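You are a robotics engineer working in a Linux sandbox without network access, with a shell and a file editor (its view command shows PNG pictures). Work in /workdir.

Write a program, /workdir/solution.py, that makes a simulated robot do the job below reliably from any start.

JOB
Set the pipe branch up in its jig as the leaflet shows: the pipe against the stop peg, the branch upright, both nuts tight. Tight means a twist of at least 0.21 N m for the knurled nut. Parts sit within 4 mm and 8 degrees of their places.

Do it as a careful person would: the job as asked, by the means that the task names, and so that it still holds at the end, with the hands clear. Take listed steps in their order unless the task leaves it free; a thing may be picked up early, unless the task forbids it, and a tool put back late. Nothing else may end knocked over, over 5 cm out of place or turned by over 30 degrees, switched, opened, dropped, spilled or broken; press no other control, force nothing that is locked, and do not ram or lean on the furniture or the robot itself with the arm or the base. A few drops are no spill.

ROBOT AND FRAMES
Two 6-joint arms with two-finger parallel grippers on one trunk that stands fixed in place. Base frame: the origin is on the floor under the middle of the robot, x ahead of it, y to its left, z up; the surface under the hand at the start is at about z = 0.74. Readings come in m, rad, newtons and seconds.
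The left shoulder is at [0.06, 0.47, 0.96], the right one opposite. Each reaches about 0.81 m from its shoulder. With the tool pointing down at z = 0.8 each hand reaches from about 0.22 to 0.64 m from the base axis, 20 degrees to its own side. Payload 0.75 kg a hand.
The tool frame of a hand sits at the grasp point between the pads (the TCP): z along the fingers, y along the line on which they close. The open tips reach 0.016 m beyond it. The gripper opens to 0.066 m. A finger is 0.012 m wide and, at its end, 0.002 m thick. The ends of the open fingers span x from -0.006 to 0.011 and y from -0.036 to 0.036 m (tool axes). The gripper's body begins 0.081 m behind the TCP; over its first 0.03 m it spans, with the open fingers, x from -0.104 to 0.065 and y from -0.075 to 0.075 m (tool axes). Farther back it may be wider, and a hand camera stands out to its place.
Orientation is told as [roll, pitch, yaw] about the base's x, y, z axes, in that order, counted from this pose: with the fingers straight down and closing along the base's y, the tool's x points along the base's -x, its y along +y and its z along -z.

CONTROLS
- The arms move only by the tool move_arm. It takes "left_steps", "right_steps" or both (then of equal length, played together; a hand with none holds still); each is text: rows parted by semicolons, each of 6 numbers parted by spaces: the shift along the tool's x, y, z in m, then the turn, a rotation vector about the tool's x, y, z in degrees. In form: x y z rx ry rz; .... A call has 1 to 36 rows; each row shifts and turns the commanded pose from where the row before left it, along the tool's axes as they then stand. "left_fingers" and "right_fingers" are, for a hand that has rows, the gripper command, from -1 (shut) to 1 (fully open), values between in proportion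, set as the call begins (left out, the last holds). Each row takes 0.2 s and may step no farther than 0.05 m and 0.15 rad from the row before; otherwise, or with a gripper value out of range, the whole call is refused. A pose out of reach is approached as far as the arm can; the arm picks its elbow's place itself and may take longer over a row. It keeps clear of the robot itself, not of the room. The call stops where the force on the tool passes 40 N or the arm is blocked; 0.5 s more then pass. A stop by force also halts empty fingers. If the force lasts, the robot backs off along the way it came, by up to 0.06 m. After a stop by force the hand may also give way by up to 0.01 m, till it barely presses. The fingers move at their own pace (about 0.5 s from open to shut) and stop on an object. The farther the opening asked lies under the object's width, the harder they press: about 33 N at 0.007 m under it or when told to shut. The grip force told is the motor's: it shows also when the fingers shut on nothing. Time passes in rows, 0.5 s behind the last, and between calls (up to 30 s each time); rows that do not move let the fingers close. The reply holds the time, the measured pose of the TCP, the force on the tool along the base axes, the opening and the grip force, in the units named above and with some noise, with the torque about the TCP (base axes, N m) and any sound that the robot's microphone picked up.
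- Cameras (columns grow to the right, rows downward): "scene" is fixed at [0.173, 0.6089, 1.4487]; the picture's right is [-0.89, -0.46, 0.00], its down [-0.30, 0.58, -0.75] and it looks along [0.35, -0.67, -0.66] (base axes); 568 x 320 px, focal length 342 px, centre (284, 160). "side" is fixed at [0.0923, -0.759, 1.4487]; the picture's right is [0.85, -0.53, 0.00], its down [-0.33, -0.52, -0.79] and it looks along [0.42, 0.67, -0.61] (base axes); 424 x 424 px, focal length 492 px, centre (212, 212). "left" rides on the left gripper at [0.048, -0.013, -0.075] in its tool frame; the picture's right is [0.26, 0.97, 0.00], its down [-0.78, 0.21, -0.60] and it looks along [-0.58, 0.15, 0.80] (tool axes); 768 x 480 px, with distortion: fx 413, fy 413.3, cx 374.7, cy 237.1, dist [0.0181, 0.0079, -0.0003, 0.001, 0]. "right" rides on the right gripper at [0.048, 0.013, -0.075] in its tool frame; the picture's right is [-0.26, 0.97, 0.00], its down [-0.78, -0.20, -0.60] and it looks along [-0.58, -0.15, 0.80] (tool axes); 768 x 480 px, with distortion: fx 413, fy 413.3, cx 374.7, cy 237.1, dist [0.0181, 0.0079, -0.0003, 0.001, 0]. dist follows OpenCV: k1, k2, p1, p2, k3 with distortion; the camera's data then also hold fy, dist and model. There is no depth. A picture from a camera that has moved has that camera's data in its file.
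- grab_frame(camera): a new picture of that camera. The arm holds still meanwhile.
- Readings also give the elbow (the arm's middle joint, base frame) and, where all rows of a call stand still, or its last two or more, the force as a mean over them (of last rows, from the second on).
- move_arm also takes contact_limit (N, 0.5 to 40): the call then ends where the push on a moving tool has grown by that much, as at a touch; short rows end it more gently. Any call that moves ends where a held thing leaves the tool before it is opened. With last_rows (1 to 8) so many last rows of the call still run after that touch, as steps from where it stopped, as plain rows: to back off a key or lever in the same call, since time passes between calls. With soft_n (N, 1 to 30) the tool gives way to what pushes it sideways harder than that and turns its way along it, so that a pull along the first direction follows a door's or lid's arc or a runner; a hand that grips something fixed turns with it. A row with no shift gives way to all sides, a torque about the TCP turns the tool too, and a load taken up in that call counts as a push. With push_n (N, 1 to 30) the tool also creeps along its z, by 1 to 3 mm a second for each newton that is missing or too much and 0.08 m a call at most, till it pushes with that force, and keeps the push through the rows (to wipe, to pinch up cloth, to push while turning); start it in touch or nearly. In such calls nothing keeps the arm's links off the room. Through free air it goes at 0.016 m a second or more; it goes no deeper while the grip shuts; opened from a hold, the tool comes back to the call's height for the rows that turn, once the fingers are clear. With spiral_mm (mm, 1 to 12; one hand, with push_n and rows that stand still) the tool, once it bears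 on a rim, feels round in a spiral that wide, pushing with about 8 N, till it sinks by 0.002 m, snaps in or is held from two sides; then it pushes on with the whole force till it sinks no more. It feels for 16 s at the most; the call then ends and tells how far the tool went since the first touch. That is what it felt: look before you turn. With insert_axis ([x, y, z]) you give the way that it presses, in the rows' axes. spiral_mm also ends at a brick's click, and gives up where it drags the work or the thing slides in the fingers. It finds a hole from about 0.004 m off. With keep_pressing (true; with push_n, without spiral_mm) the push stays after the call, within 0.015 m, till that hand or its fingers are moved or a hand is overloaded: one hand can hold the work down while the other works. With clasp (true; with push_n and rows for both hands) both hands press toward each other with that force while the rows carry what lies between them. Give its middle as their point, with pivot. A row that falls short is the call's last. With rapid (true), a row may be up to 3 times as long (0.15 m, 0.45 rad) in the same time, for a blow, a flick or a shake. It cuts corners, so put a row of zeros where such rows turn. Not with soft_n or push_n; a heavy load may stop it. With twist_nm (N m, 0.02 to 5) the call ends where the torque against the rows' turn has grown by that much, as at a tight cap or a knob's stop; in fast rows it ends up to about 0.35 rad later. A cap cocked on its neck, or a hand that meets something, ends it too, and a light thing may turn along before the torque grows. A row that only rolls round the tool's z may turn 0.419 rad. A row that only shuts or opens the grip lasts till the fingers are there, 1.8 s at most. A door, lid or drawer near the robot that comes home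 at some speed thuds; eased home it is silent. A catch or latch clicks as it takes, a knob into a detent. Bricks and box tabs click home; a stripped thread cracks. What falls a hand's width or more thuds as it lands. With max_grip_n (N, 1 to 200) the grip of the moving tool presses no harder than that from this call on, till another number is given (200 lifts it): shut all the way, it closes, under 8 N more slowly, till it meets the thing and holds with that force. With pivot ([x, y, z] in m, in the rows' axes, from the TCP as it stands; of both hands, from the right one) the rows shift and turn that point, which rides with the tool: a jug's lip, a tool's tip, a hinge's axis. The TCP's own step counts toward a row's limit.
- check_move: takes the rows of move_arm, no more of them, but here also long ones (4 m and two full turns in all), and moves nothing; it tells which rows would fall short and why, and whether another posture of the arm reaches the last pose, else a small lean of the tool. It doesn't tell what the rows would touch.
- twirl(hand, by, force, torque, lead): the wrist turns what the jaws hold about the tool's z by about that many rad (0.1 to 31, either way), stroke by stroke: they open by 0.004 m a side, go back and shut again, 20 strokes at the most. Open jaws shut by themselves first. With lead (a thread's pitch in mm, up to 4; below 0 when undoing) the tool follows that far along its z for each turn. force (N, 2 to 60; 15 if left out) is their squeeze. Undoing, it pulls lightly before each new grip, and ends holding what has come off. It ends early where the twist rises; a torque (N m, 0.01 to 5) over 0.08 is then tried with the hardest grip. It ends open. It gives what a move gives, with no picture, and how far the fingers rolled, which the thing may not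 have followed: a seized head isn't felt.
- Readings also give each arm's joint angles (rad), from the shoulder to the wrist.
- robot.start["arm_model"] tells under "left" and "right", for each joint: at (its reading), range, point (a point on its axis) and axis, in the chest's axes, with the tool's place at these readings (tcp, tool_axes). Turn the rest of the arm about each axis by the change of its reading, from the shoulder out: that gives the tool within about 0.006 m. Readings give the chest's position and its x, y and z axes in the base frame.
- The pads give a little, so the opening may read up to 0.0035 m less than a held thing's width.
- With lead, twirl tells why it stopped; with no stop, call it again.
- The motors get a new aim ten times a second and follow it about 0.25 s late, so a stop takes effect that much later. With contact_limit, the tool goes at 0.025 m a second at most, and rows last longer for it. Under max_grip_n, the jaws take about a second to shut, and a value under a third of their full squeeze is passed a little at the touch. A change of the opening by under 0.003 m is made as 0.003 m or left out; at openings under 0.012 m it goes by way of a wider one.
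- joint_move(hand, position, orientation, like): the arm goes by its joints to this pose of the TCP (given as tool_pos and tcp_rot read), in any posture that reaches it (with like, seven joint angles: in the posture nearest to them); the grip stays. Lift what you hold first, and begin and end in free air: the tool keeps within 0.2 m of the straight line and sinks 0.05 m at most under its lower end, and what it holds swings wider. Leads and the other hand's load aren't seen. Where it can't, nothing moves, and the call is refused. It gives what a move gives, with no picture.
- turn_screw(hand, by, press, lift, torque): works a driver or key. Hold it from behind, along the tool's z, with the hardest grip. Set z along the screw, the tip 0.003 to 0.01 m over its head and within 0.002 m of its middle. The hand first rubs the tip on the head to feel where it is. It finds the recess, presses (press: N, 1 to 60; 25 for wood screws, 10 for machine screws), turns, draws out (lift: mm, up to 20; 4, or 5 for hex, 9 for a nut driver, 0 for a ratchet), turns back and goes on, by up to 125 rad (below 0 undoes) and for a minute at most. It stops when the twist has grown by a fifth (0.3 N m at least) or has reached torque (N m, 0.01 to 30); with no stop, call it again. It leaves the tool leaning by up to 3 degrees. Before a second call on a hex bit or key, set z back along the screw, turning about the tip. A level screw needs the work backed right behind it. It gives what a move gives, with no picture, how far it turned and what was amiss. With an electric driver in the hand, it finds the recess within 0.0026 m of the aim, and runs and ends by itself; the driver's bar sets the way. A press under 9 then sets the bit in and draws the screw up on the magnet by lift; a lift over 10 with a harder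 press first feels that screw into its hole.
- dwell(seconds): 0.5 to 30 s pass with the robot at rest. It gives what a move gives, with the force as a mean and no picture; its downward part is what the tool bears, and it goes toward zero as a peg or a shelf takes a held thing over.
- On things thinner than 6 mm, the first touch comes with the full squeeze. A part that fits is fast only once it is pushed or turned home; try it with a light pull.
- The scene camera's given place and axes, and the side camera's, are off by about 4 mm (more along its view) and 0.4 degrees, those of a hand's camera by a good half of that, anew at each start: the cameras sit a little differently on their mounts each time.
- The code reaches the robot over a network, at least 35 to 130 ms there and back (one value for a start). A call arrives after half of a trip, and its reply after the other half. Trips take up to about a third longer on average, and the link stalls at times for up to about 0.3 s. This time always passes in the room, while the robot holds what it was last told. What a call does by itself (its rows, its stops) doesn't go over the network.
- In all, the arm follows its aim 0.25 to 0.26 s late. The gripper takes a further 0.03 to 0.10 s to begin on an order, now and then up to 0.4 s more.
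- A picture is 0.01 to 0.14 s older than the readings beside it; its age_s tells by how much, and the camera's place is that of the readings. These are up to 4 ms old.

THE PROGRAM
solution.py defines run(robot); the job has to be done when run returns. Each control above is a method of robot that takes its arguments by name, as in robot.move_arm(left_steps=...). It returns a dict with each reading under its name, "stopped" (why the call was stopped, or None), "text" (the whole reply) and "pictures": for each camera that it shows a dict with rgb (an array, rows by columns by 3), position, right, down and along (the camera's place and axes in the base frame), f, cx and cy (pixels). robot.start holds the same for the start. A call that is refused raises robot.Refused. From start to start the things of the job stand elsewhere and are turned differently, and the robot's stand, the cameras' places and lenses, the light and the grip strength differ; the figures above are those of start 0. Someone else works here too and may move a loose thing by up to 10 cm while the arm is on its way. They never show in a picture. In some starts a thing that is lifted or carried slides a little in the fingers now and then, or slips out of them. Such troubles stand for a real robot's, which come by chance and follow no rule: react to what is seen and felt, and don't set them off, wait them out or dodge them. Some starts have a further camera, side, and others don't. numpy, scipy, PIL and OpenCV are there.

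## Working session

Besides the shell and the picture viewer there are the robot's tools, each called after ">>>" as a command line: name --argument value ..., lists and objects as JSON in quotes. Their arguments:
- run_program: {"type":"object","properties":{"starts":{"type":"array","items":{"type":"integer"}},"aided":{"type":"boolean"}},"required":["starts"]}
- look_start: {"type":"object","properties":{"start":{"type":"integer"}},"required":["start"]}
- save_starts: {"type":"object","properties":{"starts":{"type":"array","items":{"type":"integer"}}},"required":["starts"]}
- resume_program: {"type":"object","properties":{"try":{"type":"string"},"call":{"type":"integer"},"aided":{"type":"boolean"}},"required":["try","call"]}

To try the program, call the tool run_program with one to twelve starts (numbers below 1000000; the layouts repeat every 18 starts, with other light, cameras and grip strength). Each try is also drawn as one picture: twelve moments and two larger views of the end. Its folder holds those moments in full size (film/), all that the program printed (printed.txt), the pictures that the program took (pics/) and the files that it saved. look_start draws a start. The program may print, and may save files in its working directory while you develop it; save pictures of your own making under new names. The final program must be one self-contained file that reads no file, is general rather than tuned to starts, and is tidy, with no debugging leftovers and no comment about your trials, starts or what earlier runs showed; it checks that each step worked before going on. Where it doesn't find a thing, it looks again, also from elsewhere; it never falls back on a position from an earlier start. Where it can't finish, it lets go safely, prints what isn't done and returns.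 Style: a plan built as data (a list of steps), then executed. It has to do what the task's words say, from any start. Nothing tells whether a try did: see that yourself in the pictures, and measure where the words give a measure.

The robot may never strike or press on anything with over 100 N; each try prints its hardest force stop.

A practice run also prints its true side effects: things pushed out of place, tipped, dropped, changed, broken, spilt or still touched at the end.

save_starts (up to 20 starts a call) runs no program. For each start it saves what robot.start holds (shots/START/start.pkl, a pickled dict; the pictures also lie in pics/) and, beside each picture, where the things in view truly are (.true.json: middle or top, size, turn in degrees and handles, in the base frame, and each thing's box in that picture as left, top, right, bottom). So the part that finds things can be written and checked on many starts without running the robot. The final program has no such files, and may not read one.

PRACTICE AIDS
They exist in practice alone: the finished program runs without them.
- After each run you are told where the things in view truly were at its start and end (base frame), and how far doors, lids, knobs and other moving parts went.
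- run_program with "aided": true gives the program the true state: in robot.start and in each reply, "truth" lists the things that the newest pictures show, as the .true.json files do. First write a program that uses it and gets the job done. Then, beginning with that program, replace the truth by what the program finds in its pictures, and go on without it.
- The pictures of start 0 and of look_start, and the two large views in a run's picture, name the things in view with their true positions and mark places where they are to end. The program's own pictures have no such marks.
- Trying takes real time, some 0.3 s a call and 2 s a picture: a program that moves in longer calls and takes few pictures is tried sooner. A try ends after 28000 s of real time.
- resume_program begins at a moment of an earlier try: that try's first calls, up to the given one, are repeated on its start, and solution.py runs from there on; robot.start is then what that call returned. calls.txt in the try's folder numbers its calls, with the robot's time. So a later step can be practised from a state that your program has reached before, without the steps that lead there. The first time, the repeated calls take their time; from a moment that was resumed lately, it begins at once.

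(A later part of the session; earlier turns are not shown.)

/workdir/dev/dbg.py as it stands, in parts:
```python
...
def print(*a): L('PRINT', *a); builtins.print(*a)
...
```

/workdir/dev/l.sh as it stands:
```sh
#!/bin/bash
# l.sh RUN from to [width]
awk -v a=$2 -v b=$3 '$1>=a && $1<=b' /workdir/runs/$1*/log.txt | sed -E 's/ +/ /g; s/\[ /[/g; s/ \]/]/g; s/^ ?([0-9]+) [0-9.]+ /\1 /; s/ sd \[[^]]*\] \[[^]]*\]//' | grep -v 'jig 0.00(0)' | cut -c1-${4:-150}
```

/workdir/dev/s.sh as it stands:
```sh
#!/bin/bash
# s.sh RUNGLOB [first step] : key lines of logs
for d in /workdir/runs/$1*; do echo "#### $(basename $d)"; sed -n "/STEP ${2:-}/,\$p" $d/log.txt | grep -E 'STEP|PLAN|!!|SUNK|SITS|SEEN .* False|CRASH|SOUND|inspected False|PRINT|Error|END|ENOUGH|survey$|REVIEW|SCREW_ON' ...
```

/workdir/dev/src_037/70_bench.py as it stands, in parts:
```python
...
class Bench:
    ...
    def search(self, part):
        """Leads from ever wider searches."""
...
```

```bash
cd /workdir; cat > dev/t33.py <<'E'
"""t33.py : supports of true fits by context"""
import glob,re,collections,numpy as np,sys
S=collections.defaultdict(list)
for d in sorted(d for a in sys.argv[1:] for d in glob.glob(f'/workdir/runs/{a}*')):
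    L=[l for l in open(d+'/log.txt') if 'jig ' not in l[:40]]
    for a,b in zip(L,L[1:]):
        m=re.search(r'\[(\d+)\] ([a-z ]+) (\d\.\d+)\((\d+)\)',a)
        if not m: continue
        c='load' if ' load True' in b else 'glance1' if 'glide to' in b else 'glance2' if ' hover' in b else 'sits' if 'SITS True' in b else 'seen' if 'SEEN' in b and 'True' in b else 'nut' if m[2]=='nut' and ('inch' in b or 'crept' in b) else None
        if c: S[m[2],c].append((float(m[3]),int(m[4])))
for k in sorted(S):
    v=np.array(S[k]);print('%-12s %-8s'%k,len(v),np.percentile(v[:,0],[0,3,10,50]).round(2),np.percentile(v[:,1],[0,3,50]).round())
E
python dev/t33.py 035 036 037; for n in 43 46 47 48 49; do dev/s.sh 037_start$n | grep -E '####|STEP|!!|inspected False|survey|PLAN none|relay.*L9|SITS False' | grep -v 'dropped on purpose' | cut -c1-120; done
```

```text
branch pipe  glance1  23 [0.46 0.5  0.54 0.62] [109. 136. 213.]
branch pipe  glance2  23 [0.46 0.51 0.55 0.65] [142. 170. 281.]
branch pipe  load     99 [0.55 0.57 0.6  0.66] [153. 169. 306.]
branch pipe  seen     17 [0.47 0.47 0.48 0.58] [165. 166. 189.]
branch pipe  sits     15 [0.52 0.52 0.52 0.57] [174. 174. 203.]
flange       glance1  23 [0.45 0.5  0.57 0.69] [362. 366. 392.]
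flange       glance2  23 [0.48 0.51 0.55 0.72] [424. 431. 479.]
flange       load     103 [0.54 0.56 0.6  0.68] [467. 469. 539.]
flange       seen     10 [0.56 0.58 0.62 0.68] [205. 207. 231.]
flange       sits     16 [0.66 0.66 0.67 0.73] [346. 353. 391.]
nut          glance1  55 [0.43 0.46 0.51 0.61] [151. 155. 165.]
nut          glance2  53 [0.44 0.48 0.54 0.62] [185. 190. 204.]
nut          load     195 [0.52 0.55 0.59 0.67] [203. 207. 220.]
nut          nut      375 [0.51 0.54 0.58 0.66] [189. 214. 232.]
nut          seen     22 [0.38 0.38 0.39 0.46] [16. 17. 78.]
nut          sits     34 [0.47 0.49 0.5  0.56] [145. 152. 163.]
pipe         glance1  31 [0.56 0.57 0.57 0.64] [224. 228. 302.]
pipe         glance2  31 [0.53 0.53 0.57 0.63] [263. 264. 341.]
pipe         load     92 [0.45 0.58 0.64 0.69] [285. 301. 315.]
pipe         seen     1 [0.66 0.66 0.66 0.66] [226. 226. 226.]
pipe         sits     18 [0.63 0.63 0.66 0.72] [171. 207. 309.]
saddle       glance1  27 [0.47 0.53 0.6  0.65] [152. 154. 263.]
saddle       glance2  27 [0.47 0.52 0.59 0.65] [177. 178. 305.]
saddle       load     100 [0.41 0.47 0.5  0.6 ] [186. 190. 336.]
saddle       seen     33 [0.48 0.49 0.49 0.58] [131. 132. 216.]
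saddle       sits     19 [0.53 0.54 0.56 0.67] [140. 140. 263.]
stop peg     glance1  42 [0.4  0.43 0.44 0.55] [ 72.  85. 108.]
stop peg     glance2  42 [0.36 0.39 0.45 0.58] [ 98. 124. 144.]
stop peg     load     133 [0.48 0.51 0.55 0.66] [ 81. 114. 156.]
stop peg     seen     13 [0.   0.   0.   0.55] [ 0.  0. 99.]
stop peg     sits     23 [0.47 0.48 0.5  0.59] [ 88.  89. 100.]
strap        glance1  67 [0.53 0.61 0.65 0.74] [154. 167. 215.]
strap        glance2  67 [0.5  0.56 0.62 0.73] [220. 234. 269.]
strap        load     230 [0.41 0.43 0.57 0.69] [153. 188. 263.]
strap        seen     25 [0.43 0.46 0.47 0.55] [36. 38. 94.]
strap        sits     35 [0.44 0.46 0.56 0.67] [129. 130. 185.]
vee block    glance1  83 [0.52 0.54 0.57 0.66] [188. 226. 331.]
vee block    glance2  82 [0.51 0.55 0.57 0.64] [233. 312. 435.]
vee block    load     259 [0.5  0.54 0.59 0.66] [271. 335. 466.]
vee block    seen     33 [0.42 0.43 0.45 0.58] [ 36.  42. 102.]
vee block    sits     43 [0.5  0.54 0.57 0.64] [211. 235. 309.]
#### 037_start43
33 STEP 9 branch pipe
59 PLAN none
59 !! swivel: no hand can take the branch pipe to its place
63 PLAN none
63 !! swivel: no hand can take the branch pipe to its place
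67 PLAN none
67 !! swivel: no hand can take the branch pipe to its place
71 PLAN none
71 !! swivel: no hand can take the branch pipe to its place
75 PLAN none
75 !! swivel: no hand can take the branch pipe to its place
79 PLAN none
79 !! swivel: no hand can take the branch pipe to its place
83 PLAN none
83 !! swivel: no hand can take the branch pipe to its place
87 PLAN none
87 !! swivel: no hand can take the branch pipe to its place
91 PLAN none
91 !! swivel: no hand can take the branch pipe to its place
95 PLAN none
95 !! swivel: no hand can take the branch pipe to its place
99 PLAN none
99 !! swivel: no hand can take the branch pipe to its place
103 PLAN none
103 !! swivel: no hand can take the branch pipe to its place
107 PLAN none
107 !! swivel: no hand can take the branch pipe to its place
107 STEP 0 right vee block
227 STEP 1 left vee block
234 !! pick: the vee block is no longer where it was
242 inspected False [-133.1 -1.4 -0.4] h102.4 l0.0 T[-181. -19. 17.] yaw 12.0 tilt 0
274 inspected False [-183.9 -27.3 67.5] h108.6 l13.3 T[-129. -25. 12.] yaw -167.0 tilt 90
383 STEP 2 stop peg
402 !! glide: the way is out of reach
406 inspected False [22.1 260.6 7.9] h17.3 l89.9 T[30. 232. 8.] yaw 18.0 tilt 90
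505 STEP 3 pipe
532 inspected False [-45. -367.3 107. ] h-6.4 l147.9 T[-33. -268. 24.] yaw -170.0 tilt 67
542 inspected False [-33. -267.8 24. ] h-169.8 l67.8 T[-33. -268. 24.] yaw -170.0 tilt 67
546 inspected False [-32.6 -267.7 23.7] h10.2 l68.4 T[-33. -268. 24.] yaw -170.0 tilt 67
550 inspected False [15.1 -259.4 24.3] h-170.1 l84.2 T[46. -290. 5.] yaw 93.0 tilt 0
554 inspected False [95. -21.4 42.8] h86.6 l125.6 T[105. 82. 11.] yaw 177.0 tilt 90
558 inspected False [77.7 43.8 35.1] h59.8 l105.4 T[105. 82. 11.] yaw 177.0 tilt 90
562 inspected False [52.5 8.7 35.1] h-107.0 l145.8 T[105. 82. 11.] yaw 177.0 tilt 90
562 survey
596 inspected False [-32.7 -267.9 23.6] h10.4 l68.8 T[-33. -268. 24.] yaw -170.0 tilt 67
600 inspected False [2.2 -261.6 24.1] h-169.9 l89.8 T[-33. -268. 24.] yaw -170.0 tilt 67
604 inspected False [11.2 -259.9 24.8] h-169.7 l96.0 T[-33. -268. 24.] yaw -170.0 tilt 67
668 STEP 4 saddle
734 STEP 5 right strap
794 STEP 6 left strap
887 STEP 7 right nut
910 inspected False [-253.7 39.8 15.7] h170.0 l179.7 T[-254. 40. 8.] yaw 93.0 tilt 180
1131 STEP 8 left nut
1156 inspected False [-142.3 323.4 79.3] h-2.4 l13.4 T[-198. 335. 8.] yaw -74.0 tilt 180
1315 STEP 9 branch pipe
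1323 PLAN none
1323 !! swivel: no hand can take the branch pipe to its place
1331 inspected False [102.9 52.8 10.7] h177.5 l89.8 T[105. 82. 11.] yaw 177.0 tilt 90
1341 inspected False [105.9 113.1 10.2] h-2.2 l90.3 T[105. 82. 11.] yaw 177.0 tilt 90
1345 PLAN none
1345 !! swivel: no hand can take the branch pipe to its place
1353 PLAN none
1353 !! swivel: no hand can take the branch pipe to its place
1361 inspected False [103.1 53.1 10.4] h177.3 l89.8 T[105. 82. 11.] yaw 177.0 tilt 90
1371 inspected False [105.8 113.4 10.6] h-2.4 l90.4 T[105. 82. 11.] yaw 177.0 tilt 90
1375 PLAN none
1375 !! swivel: no hand can take the branch pipe to its place
1383 PLAN none
1383 !! swivel: no hand can take the branch pipe to its place
1391 PLAN none
1391 !! swivel: no hand can take the branch pipe to its place
1399 PLAN none
1399 !! swivel: no hand can take the branch pipe to its place
1407 PLAN none
1407 !! swivel: no hand can take the branch pipe to its place
1415 PLAN none
1415 !! swivel: no hand can take the branch pipe to its place
1423 PLAN none
1423 !! swivel: no hand can take the branch pipe to its place
1431 PLAN none
1431 !! swivel: no hand can take the branch pipe to its place
1439 PLAN none
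1439 !! swivel: no hand can take the branch pipe to its place
1447 PLAN none
1447 !! swivel: no hand can take the branch pipe to its place
1455 PLAN none
1455 !! swivel: no hand can take the branch pipe to its place
#### 037_start46
33 STEP 0 right vee block
37 inspected False [-190.5 -101. -0.4] h143.0 l0.2 T[-191. -100. 17.] yaw 53.0 tilt 0
107 STEP 1 left vee block
124 !! glide: the left arm was stopped: stopped in row 10 (left hand): the held thing left the tool
132 inspected False [-184.9 -93.3 -0.6] h-39.1 l0.1 T[-186. -92. 17.] yaw 51.0 tilt 0
148 !! pick: the vee block is no longer where it was
156 inspected False [-152.8 -114.9 34.1] h-7.4 l179.0 T[-138. -129. 17.] yaw 51.0 tilt 0
191 inspected False [-135.2 -132.5 -0.2] h154.0 l0.2 T[-136. -132. 17.] yaw 64.0 tilt 0
261 STEP 2 stop peg
358 STEP 3 pipe
419 STEP 4 saddle
443 inspected False [-161.1 303.4 17.3] h-58.2 l90.2 T[-171. 312. 17.] yaw 120.0 tilt 90
485 STEP 5 right strap
490 PLAN none
589 STEP 6 left strap
594 inspected False [-212.3 480.2 0. ] h-91.6 l0.0 T[-6. 500. 55.] yaw -90.0 tilt 0
628 !! creep: something is in the way of the right hand
637 inspected False [20.7 -455.2 -0.3] h-20.3 l1.1 T[21. -455. 5.] yaw 70.0 tilt 180
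647 inspected False [21. -455. -0.3] h-20.3 l0.8 T[21. -455. 5.] yaw 70.0 tilt 180
647 survey
754 STEP 7 right nut
860 !! screw: the right nut does not screw down
963 STEP 8 left nut
989 inspected False [-26.1 370.3 85.4] h-2.5 l21.8 
1142 STEP 9 branch pipe
1258 STEP 10 flange
1291 inspected False [-58.3 280.7 87. ] h120.7 l13.1 
#### 037_start47
33 STEP 0 right vee block
93 STEP 1 left vee block
213 STEP 2 stop peg
236 inspected False [52.3 210. 0. ] h0.0 l0.0 T[61. 201. 8.] yaw -173.0 tilt 90
321 STEP 3 pipe
381 STEP 4 saddle
400 !! pick: the saddle is not to be seen in the fingers
442 inspected False [-52.7 344.8 105.6] h53.2 l25.8 T[69. 393. 17.] yaw -135.0 tilt 90
518 STEP 5 right strap
587 STEP 6 left strap
689 STEP 7 right nut
801 !! screw: the right nut does not screw down
902 STEP 8 left nut
1198 STEP 9 branch pipe
1234 inspected False [-25.6 216.7 10.5] h-121.1 l90.0 T[-74. 249. 11.] yaw -130.0 tilt 90
1350 STEP 10 flange
1368 !! glide: the right arm was stopped: stopped in row 9 (right hand): the held thing left the tool
1411 inspected False [-149. 98.9 93.5] h71.5 l13.8 
#### 037_start48
33 STEP 0 right vee block
93 STEP 1 left vee block
163 STEP 2 stop peg
186 inspected False [35.7 274.1 0. ] h0.0 l0.0 T[44. 275. 8.] yaw 107.0 tilt 90
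261 STEP 3 pipe
316 STEP 4 saddle
320 inspected False [-176.8 -259.1 16.9] h-106.7 l90.0 T[-190. -223. 5.] yaw 179.0 tilt 0
327 !! pick: the saddle is no longer where it was
335 inspected False [234.7 281. -0.4] h167.4 l0.2 T[287. 293. 15.] yaw 18.0 tilt 0
397 STEP 5 right strap
460 STEP 6 left strap
518 STEP 7 right nut
541 inspected False [-117.6 159.7 83.1] h-6.9 l12.3 
715 STEP 8 left nut
852 STEP 9 branch pipe
885 inspected False [35.7 236.6 95.1] h5.2 l13.2 T[46. 288. 11.] yaw -12.0 tilt 90
925 STEP 10 flange
#### 037_start49
33 STEP 0 right vee block
92 STEP 1 left vee block
152 !! pick: the vee block is no longer where it was
161 inspected False [-181.9 86. 11.7] h0.1 l89.7 T[-210. 5. 12.] yaw 87.0 tilt 90
167 survey
294 STEP 2 stop peg
382 STEP 3 pipe
416 !! glide: the right arm was stopped: stopped in row 8 (right hand): the held thing left the tool
451 STEP 4 saddle
477 inspected False [61.3 375.7 104.4] h177.8 l6.3 T[84. 500. 55.] yaw -90.0 tilt 0
553 STEP 5 right strap
615 STEP 6 left strap
638 inspected False [38.8 -209.1 0. ] h-23.4 l0.0 T[36. -208. 11.] yaw 24.0 tilt 90
648 inspected False [34. -210.7 1.1] h-21.9 l1.0 T[36. -208. 11.] yaw 24.0 tilt 90
648 survey
681 inspected False [226.7 79.2 11.6] h59.3 l2.9 T[274. 53. 133.] yaw -91.0 tilt 0
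681 survey
714 inspected False [31.6 -212.5 15.9] h158.1 l1.5 T[36. -208. 11.] yaw 24.0 tilt 90
```

```bash
cd /workdir; dev/l.sh 037_start47 760 830 175 | grep -vE 'jig 0|inch|crept|^[0-9]+ \[[0-9]+\] nut .*XX' | sed -E 's/step \[[^]]*\] \[[^]]*\]//; s/\| truth knurled nut/T/; s/ err \[[^]]*\]//; s/lag \[[^]]*\]//' | head -70
```

```text
761 go left [-218.2 -51. 162.8] tilt8 roll0 -> [-216.1 -50.6 164.1] tilt8 roll0  F [4.6 -10.1 -0.4] w 66.0 q [65.4 47.1 44.8 1. 79.2 -22.8]
762 [760] nut 0.42(115)  -> [-206. -112.4 13.3] h163.5 l90.1T [-207. -122. 15.] yaw 179.0 tilt 90
762 [762] nut 0.44(115)  -> [-206.3 -112.6 13.2] h163.9 l90.1T [-207. -122. 15.] yaw 179.0 tilt 90
762 inspected True [-206.3 -112.6 13.2] h163.9 l90.1 T [-207. -122. 15.] yaw 179.0 tilt 90
762 PLAN right final5 c4.4 w30 [-206.4 -125.6 13.2] tilt45 roll1 > [36.1 -60. 101.6] tilt45 roll0 goal [36.1 -60. 88.6] h-45.0 l0.0
762 PICK
763 go left [-258.2 482.2 351.3] tilt0 roll-0 -> [-257.2 483. 353.] tilt1 roll-0  F [3.8 -1.3 1.7] w 66.0 q [0.8 -29.6 109.5 -2.3 98. -0.4]
764 go right [-206.4 -175.2 62.6] tilt45 roll1 -> [-207.1 -174.7 61.5] tilt45 roll0  F [0.8 0.1 2.1] w 43.9 q [27.1 20.4 134.1 94.3 40.1 -144.9]
765 [765] nut 0.51(173)  -> [-207. -112.1 14.6] h163.7 l89.9T [-207. -122. 15.] yaw 179.0 tilt 90
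766 glide to [-207.2 -146.3 35.9] tilt45 roll1 -> [-207.6 -146. 35.3] tilt45 roll0  F [-2.1 -1.5 2.] w 43.9
767 [767] nut 0.52(222)  -> [-207.2 -113. 15.2] h163.2 l89.8T [-207. -122. 15.] yaw 179.0 tilt 90
768 hover 6 over [-207.5 -126. 15.3] tilt45 roll1 -> [-204.6 -124.4 21.1] tilt45 roll-0  F [-2.6 -1.8 1.6] w 43.9 miss -1 3 4 17 9 -16
773 fingers 0 grip 25.3 -> [-208.8 -127.1 13.7] tilt44 roll1  F [-2.1 -1. 2.6] w 28.3
774 glide to [-208.8 -127.1 53.7] tilt44 roll1 -> [-207.1 -126.9 54.4] tilt44 roll1  F [2.5 2.6 -3.7] w 28.3
775 [775] nut 0.58(240)  -> [-207.8 -115. 55.8] h163.6 l88.9T [-207. -122. 55.] yaw 180.0 tilt 90
775 load True [-207.8 -115. 55.8] h163.6 l88.9 T [-207. -122. 55.] yaw 180.0 tilt 90
775 INSERT
775 BRING
776 go right [36.7 -59.1 148.6] tilt45 roll0 -> [36.3 -60.9 148.2] tilt45 roll1  F [-5.6 -2. 0.2] w 28.3 q [31.3 36.8 78.7 46.3 29.6 118.8]
777 [777] nut 0.70(238)  -> [35.2 -61.9 134.6] h-45.0 l1.0T [34. -62. 142.] yaw 15.0 tilt 1
777 load True [35.2 -61.9 134.6] h-45.0 l1.0 T [34. -62. 142.] yaw 15.0 tilt 1
778 hover 12 over [36.5 -59.4 118.6] tilt44 roll0 -> [36.9 -57.9 130.5] tilt45 roll1  F [-4. -2.3 0.] w 28.3 miss -1 1 -0 6 -3 -2
779 [779] nut 0.72(237)  -> [36.5 -59.8 117.6] h-44.8 l1.3T [36. -60. 125.] yaw 15.0 tilt 1
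779 load True [36.5 -59.8 117.6] h-44.8 l1.3 T [36. -60. 125.] yaw 15.0 tilt 1
782 SINK
795 SUNK [0.5 0.3 0.5] Fz 11.6
796 [796] nut 0.69(223)  -> [36.2 -60.2 97.1] h-44.7 l0.5T [36. -60. 105.] yaw 15.0 tilt 0
796 load True [36.2 -60.2 97.1] h-44.7 l0.5 T [36. -60. 105.] yaw 15.0 tilt 0
796 SCREW
798 NUT circle 0->0 at 0.1 Mz 0.08 None [36.7 -59.3 111.1] tilt45 roll0  F [6.2 3.4 -1.6] w 44.4
799 [799] nut 0.64(234)  -> [36.2 -60.1 96.9] h0.0 l0.4T [36. -60. 105.] yaw 15.0 tilt 0
800 STOPPED stopped in row 13 (right hand): the held thing left the tool; the commanded pose is now the measured one
801 settle -> [33. -55.4 119.1] tilt46 roll34  F [-1.5 -1.3 -0.5] w 0.0
801 NUT circle 0->-75 at 16.6 Mz -0.05 stopped in row 13 (right hand): the held thing left the tool; the commanded pose is now the measured one [33. -55.4 119.1] tilt46 roll34
801 !! screw: the right nut does not screw down
801 !! insert: the right nut does not screw down
801 FREE_HAND
802 fingers None grip 19.5 -> [33. -55.4 119.1] tilt46 roll34  F [-1.7 -0.8 -0.2] w 0.0
802 LET_GO
803 fingers 0.055999999999999994 grip 0.1 -> [36.6 -53.8 133.2] tilt47 roll35  F [-1.1 0. 0.6] w 55.7
804 glide to [19.5 -67.8 153.5] tilt47 roll35 -> [18.5 -66.2 153.6] tilt48 roll35  F [4.6 3. -1.] w 55.7
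805 glide to [1.5 -80.4 183.9] tilt48 roll35 -> [1.5 -80.5 183.5] tilt48 roll35  F [4.6 2.6 -1.8] w 55.7
805 inspect nut [36.2 -60.1 96.9] h0.0 l0.4
806 go right [-45.3 -59.1 248.9] tilt12 roll0 -> [-46.8 -58.1 248.5] tilt12 roll-0  F [-6.6 -6.5 -3.1] w 65.8 q [45.2 42. 37.7 -3.5 90.9 35.6]
808 go right [-5.5 -130.2 248.9] tilt12 roll0 -> [-5.7 -130. 250.8] tilt12 roll-0  F [4.6 2.8 1.1] w 65.8 q [32.1 36.5 47.3 10.8 86.5 -37.]
809 [807] nut 0.51(103)  -> [36.4 -59.1 97.3] h-0.0 l3.5T [36. -60. 105.] yaw -4.0 tilt 0
809 [809] nut 0.50(102)  -> [37. -59.5 96.6] h-0.1 l4.2T [36. -60. 105.] yaw -4.0 tilt 0
809 inspected True [37. -59.5 96.6] h-0.1 l4.2 T [36. -60. 105.] yaw -4.0 tilt 0
809 PLAN right final5 c4.1 w30 [36.3 -60.1 109.6] tilt27 roll-1 > [36.1 -60. 101.6] tilt22 roll0 goal [36.1 -60. 88.6] h30.0 l0.0
809 SCREW_ON
810 go right [29.2 -85.9 174.3] tilt22 roll0 -> [27.6 -89.8 170.8] tilt22 roll0  F [-2. -1.2 1.1] w 43.7 q [30.8 44.9 49.4 20.1 70.4 -48.3]
811 [811] nut 0.60(163)  -> [36.5 -59.7 96.6] h-0.1 l1.6T [36. -60. 105.] yaw -4.0 tilt 0
812 glide to [35. -64.4 120.7] tilt22 roll0 -> [33.8 -65.1 120.2] tilt23 roll0  F [-6.2 -4.3 0.3] w 43.7
812 SCREW
813 NUT circle 0->0 at 0.1 Mz 0.00 None [34.8 -60.5 110.] tilt22 roll0  F [-6.9 -4.7 -0.5] w 43.7
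814 [814] nut 0.68(234)  -> [36.1 -60.1 96.8] h0.0 l0.0T [36. -60. 105.] yaw -4.0 tilt 0
815 NUT circle 0->-75 at -74.9 Mz 0.08 None [35.5 -59.8 109.9] tilt22 roll-0  F [-9.8 -10.1 2.9] w 28.3
816 NUT circle -75->0 at -0.0 Mz -0.05 None [35.7 -60.2 109.] tilt22 roll-0  F [-7.7 -4.5 0.4] w 44.4
817 NUT circle 0->-75 at -75.3 Mz 0.06 None [35.2 -59.7 110.1] tilt22 roll-0  F [-8.7 -8.6 1.2] w 29.0
818 NUT circle -75->0 at 0.0 Mz -0.06 None [35.9 -60.8 109.7] tilt22 roll0  F [-8.1 -5.3 -0.3] w 44.2
819 NUT circle 0->-75 at -74.4 Mz 0.05 None [35.7 -59.8 109.] tilt22 roll-0  F [-5.7 -5.2 0.1] w 28.3
820 NUT circle -74->0 at -0.2 Mz -0.02 None [36.6 -60.9 109.9] tilt22 roll0  F [-8. -4.7 -0.2] w 44.4
821 NUT circle 0->-75 at -74.8 Mz 0.02 None [36.2 -60.3 109.4] tilt23 roll-0  F [-7.6 -7.4 1.7] w 29.0
822 NUT circle -75->0 at -0.2 Mz -0.03 None [35.9 -60.1 108.5] tilt22 roll-0  F [-8.7 -5.1 0.2] w 44.2
823 [823] nut 0.66(236)  -> [36.2 -60.1 95.7] h0.0 l0.1T [36. -60. 104.] yaw 58.0 tilt 0
824 NUT circle 0->-75 at -74.8 Mz 0.07 None [36.2 -59.1 109.9] tilt22 roll0  F [-8.8 -8.5 2.5] w 28.3
825 NUT circle -75->0 at -0.2 Mz -0.03 None [36.6 -61. 106.7] tilt22 roll-0  F [-8.7 -5. -0.4] w 44.4
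826 NUT circle 0->-75 at -75.0 Mz 0.08 None [34.8 -59.9 108.6] tilt22 roll-0  F [-10.1 -9.3 3.1] w 29.0
827 NUT circle -75->0 at -0.1 Mz -0.03 None [36.3 -59.6 107.7] tilt22 roll-0  F [-6.9 -5.5 -0.1] w 44.2
828 NUT circle 0->-75 at -74.8 Mz 0.06 None [36.6 -59.6 108.] tilt23 roll-0  F [-8. -8.1 0.5] w 28.3
```

```bash
cd /workdir; dev/l.sh 037_start46 595 634 175 | grep -vE 'jig 0' | sed -E 's/step \[[^]]*\] \[[^]]*\]//; s/\| truth [a-z ]*/T/' | head -60; grep -n STOPPED runs/037_start46/log.txt | cut -c1-200
```

```text
595 go left [-254.5 478.2 351.4] tilt0 roll-0 -> [-254.2 477.7 351.9] tilt0 roll0 lag [-1.9 0.6 7.9] F [1. -0.8 -2.7] w 66.1 q [0.3 -29.7 110. 0.3 96.6 6.8]
596 go right [-41.6 -377.7 152.8] tilt8 roll0 -> [-41. -378.2 153.4] tilt8 roll0 lag [5.2 2.5 5.] F [-4.1 -0.8 -0.1] w 66.1 q [15.2 15.1 101.4 -10.4 56.3 53.3]
598 go right [-91.3 -440.6 135.1] tilt20 roll0 -> [-90.6 -440.1 134.9] tilt20 roll-0 lag [2.4 -0.9 12.1] F [5. 0. -0.2] w 66.1 q [2. 0.8 127.8 5. 30.2 -19.7]
599 [597] strap 0.48(161)  -> [48.6 -438.9 0.1] h168.9 l0.5
599 [599] strap 0.53(135)  -> [48.8 -439.2 -0.2] h168.8 l0.6
599 [597] strap 0.58(157)  -> [49.1 -439.2 -0.3] h-10.9 l0.7
599 [599] strap 0.62(133)  -> [49.2 -439.3 -0.4] h-11.1 l0.7
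599 inspected True [49.2 -439.3 -0.4] h-11.1 l0.7 T[49. -439. 5.] err [0.1 -0.3 -0.5] yaw -101.0 tilt 0
599 PLAN right relay c13.4 w22 [70.7 -443.5 9.4] tilt14 roll0 > [-206.4 -143.8 9.5] tilt15 roll0 goal [-206.4 -121.8 0.] h-90.0 l0.0
599 PICK
601 go right [87.6 -446.8 77.2] tilt14 roll0 -> [88.2 -450.7 76.9] tilt14 roll0 lag [4.4 2. 7.4] F [-11.4 0.4 0.7] w 36.1 q [1.2 60.4 36.7 -0.6 94.4 -168.9]
602 [602] strap 0.61(268)  -> [50.3 -440.3 0.1] h-11.4 l0.4
603 glide to [79.2 -446.1 38.8] tilt15 roll0 -> [80.4 -445.1 40.9] tilt14 roll-0 lag [8.5 1.4 26.8] F [11.1 0.3 -1.3] w 36.1
604 [604] strap 0.64(311)  -> [50.5 -440.5 0.3] h-11.4 l0.2
605 hover 6 over [72. -444.8 9.9] tilt15 roll0 -> [77.6 -443.6 21.3] tilt14 roll-0 lag [7.5 1.7 23.1] F [9.8 0.3 -1.3] w 36.1 miss -2 5 11 -1 -5 -6
606 inch (-1 44 0 -1 5 -5)>(0 2 17 2 -12 -12) [74.6 -443.3 15.8] tilt14 roll-0 lag [1.9 -0.1 5.] F [-1.1 0.6 1.5] w 36.1
607 inch (-1 8 0 -3 1 5)>(-1 7 2 0 2 0) [72.2 -443.9 11.7] tilt15 roll-0 lag [2.3 -1. 5.1] F [2.5 1.1 1.3] w 36.1
608 inch (-1 3 0 -0 -2 -1)>(0 0 2 0 0 0) [71.6 -443.9 11.3] tilt15 roll-0 lag [2.4 -1.7 4.] F [1.1 0. 1.4] w 36.1
609 inch (-1 2 0 -0 -4 -1)>(-2 2 0 0 -2 -2) [71.6 -444.9 10.2] tilt15 roll-0 lag [2.6 -1.4 3.4] F [-0.2 -0.4 2.] w 36.1
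609 crept 0.5 0.1
610 fingers 0 grip 32.8 -> [72. -446. 10.] tilt15 roll-0 lag [2.7 -0.8 3.7] F [-2.2 0.1 5.2] w 21.3
611 glide to [72. -446. 50.] tilt15 roll-0 -> [72.1 -446. 49.] tilt14 roll-0 lag [11.4 0.1 35.8] F [0. -0.6 -4.6] w 21.3
612 [612] strap 0.69(291)  -> [49.9 -443.2 40.] h-12.0 l0.4
612 load True [49.9 -443.2 40.] h-12.0 l0.4 T[49. -441. 44.] err [0.9 -2.1 0.9] yaw -102.0 tilt 0
613 glide to [58.6 -448.9 90.9] tilt10 roll-10 -> [59.7 -449.1 91.] tilt10 roll-10 lag [5.8 -1.1 27.6] F [7.4 0.6 -3.4] w 21.3
614 fingers 0.066 grip 0.1 -> [59.5 -448.9 92.1] tilt10 roll-10 lag [6. -0.8 26.2] F [3.5 0.4 -1.8] w 66.1
614 SOUND DROPPED at [44.9 -435.2 76.8] h-36.2 l19.8
614 FREE_HAND
615 fingers None grip 0.1 -> [59.8 -448.9 93.2] tilt10 roll-10 lag [5.9 -0.6 25.8] F [3.7 0.7 -2.5] w 66.1
615 LET_GO
616 fingers 0.066 grip 0.0 -> [59.8 -449.9 93.2] tilt10 roll-10 lag [6.1 -0.7 25.2] F [3.4 -0.6 -2.6] w 66.1
617 glide to [55.9 -453.7 122.7] tilt10 roll-10 -> [55.7 -454.1 121.7] tilt10 roll-10 lag [7.6 -1.5 29.1] F [-0.1 0.3 -2.9] w 66.1
618 glide to [51.8 -457.8 161.3] tilt10 roll-10 -> [50.7 -457.7 159.5] tilt10 roll-10 lag [5.3 -2. 29.4] F [-0.5 0.4 -3.6] w 66.1
618 inspect strap [45.2 -435.2 77.8] h-36.2 l20.0
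619 go right [-4.6 -383.5 230.3] tilt8 roll0 -> [-5.6 -383.1 229.8] tilt8 roll-0 lag [-1.5 0.1 20.] F [5.5 1.4 0.2] w 66.1 q [13.5 16.8 83.5 -9.6 72.8 50.4]
621 go right [-8.1 -466.4 234.8] tilt4 roll0 -> [-7.9 -468.7 234.8] tilt4 roll0 lag [4.4 1.7 6.1] F [-5.6 -1. -0.8] w 66.1 q [-1. 16.5 82.7 -0.3 76.1 -45.5]
622 [620] strap 0.40(167)  -> [21.2 -454.8 0.3] h159.7 l0.3
622 [622] strap 0.48(129)  -> [21. -455.4 -0.] h159.7 l0.3
622 [620] strap 0.51(161)  -> [21.1 -454.9 0.1] h-20.1 l0.4
622 [622] strap 0.60(134)  -> [20.7 -455.3 0.1] h-20.2 l0.5
622 inspected True [20.7 -455.3 0.1] h-20.2 l0.5 T[21. -455. 5.] err [-0.3 -0.3 -0.1] yaw 70.0 tilt 180
622 PLAN right relay c20.5 w22 [28.2 -458. 8.1] tilt1 roll-0 > [-206.5 -129.7 8.] tilt0 roll0 goal [-206.5 -121.7 0.] h-90.0 l0.0
622 PICK
623 go right [27.9 -457.5 78.1] tilt1 roll-0 -> [25.4 -457.8 77.2] tilt0 roll-0 lag [3.6 1.1 3.2] F [-2.3 -0.8 1.9] w 36.1 q [1.5 35.1 84. -3.6 59.1 20.5]
624 [624] strap 0.64(229)  -> [20.7 -455. 0.2] h-20.2 l0.7
625 glide to [28. -457.3 38.2] tilt1 roll-0 -> [27.6 -456.7 38.1] tilt1 roll-1 lag [1.4 0.9 2.2] F [0. -0.7 2.2] w 36.1
626 [626] strap 0.65(281)  -> [20.5 -454.8 0.2] h-20.3 l1.0
627 hover 6 over [28. -457.4 8.3] tilt1 roll-1 -> [33.5 -454.4 21.2] tilt2 roll-0 lag [-1.2 -2.7 -4.4] F [0.8 1.7 8.9] w 35.8 miss -6 14 1 1 -2 -6
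628 inch (-5 12 0 1 1 -5)>(0 4 2 0 -5 -2) [33. -454.4 18.8] tilt2 roll-0 lag [-3.7 -5.6 -9.2] F [-1.1 4.2 14.5] w 35.6
628 !! creep: something is in the way of the right hand
628 !! pick: something is in the way of the right hand
628 FREE_HAND
629 fingers None grip 0.0 -> [33. -453.5 18.8] tilt2 roll-0 lag [-3.7 -5.7 -8.9] F [-1.2 3.6 12.9] w 35.6
629 LET_GO
630 inch (-0 -26 -0 -0 -0 -0)>(-2 0 -2 0 1 -3) [33.5 -454.4 19.3] tilt2 roll-0 lag [1.5 -5.2 3.8] F [0.8 2.4 5.6] w 35.6
631 fingers 0.0456 grip 0.0 -> [33.5 -454.2 19.3] tilt2 roll-0 lag [1.5 -4.7 3.6] F [-1.1 1.9 5.4] w 45.4
632 glide to [32.6 -453.8 49.3] tilt2 roll-0 -> [30.4 -454.5 47.2] tilt1 roll-0 lag [8.3 -0.7 26.] F [2.2 1.1 -3.6] w 45.6
633 glide to [29.8 -454. 87.2] tilt1 roll-0 -> [29.6 -455.4 86.6] tilt2 roll-1 lag [9.3 0.6 28.6] F [0. 0.6 -3.] w 45.6
633 inspect strap [20.5 -454.8 0.2] h-20.3 l1.0
634 go right [-25.6 -401.2 153.] tilt8 roll0 -> [-24.8 -401.5 153.] tilt8 roll0 lag [1.7 1.9 18.4] F [6.9 0.9 -0.3] w 65.5 q [11.7 17.2 98.4 -10.4 57.3 52.9]
208: 123  224.9    STOPPED stopped in row 10 (left hand): the held thing left the tool; the commanded pose is now the measured one
1435: 859 1539.2     STOPPED stopped in row 24 (right hand): the force on the tool passed its limit at 54 N (the readings are from after the stop); the commanded pose is now the measured one
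1567: 944 1895.2     STOPPED stopped in row 13 (right hand): the torque grew by the amount asked; the commanded pose is now the measured one
1574: 948 1903.5     STOPPED stopped in row 14 (right hand): the torque grew by the amount asked; the commanded pose is now the measured one
1581: 952 1912.7     STOPPED stopped in row 15 (right hand): the torque grew by the amount asked; the commanded pose is now the measured one
1588: 956 1922.4     STOPPED stopped in row 18 (right hand): the torque grew by the amount asked; the commanded pose is now the measured one
1862:1127 2482.9     STOPPED stopped in row 12 (left hand): the torque grew by the amount asked; the commanded pose is now the measured one
1869:1131 2491.0     STOPPED stopped in row 13 (left hand): the torque grew by the amount asked; the commanded pose is now the measured one
1876:1135 2499.1     STOPPED stopped in row 13 (left hand): the torque grew by the amount asked; the commanded pose is now the measured one
```

```bash
cd /workdir; wc -l src/*
```

```text
   101 src/00_head.py
   181 src/10_shapes.py
    48 src/18_hand.py
   150 src/20_things.py
    64 src/25_belief.py
   205 src/30_vision.py
   337 src/40_arm.py
   103 src/45_view.py
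   177 src/50_search.py
   121 src/60_plan.py
   294 src/70_bench.py
   424 src/80_work.py
    59 src/90_run.py
  2264 total
```

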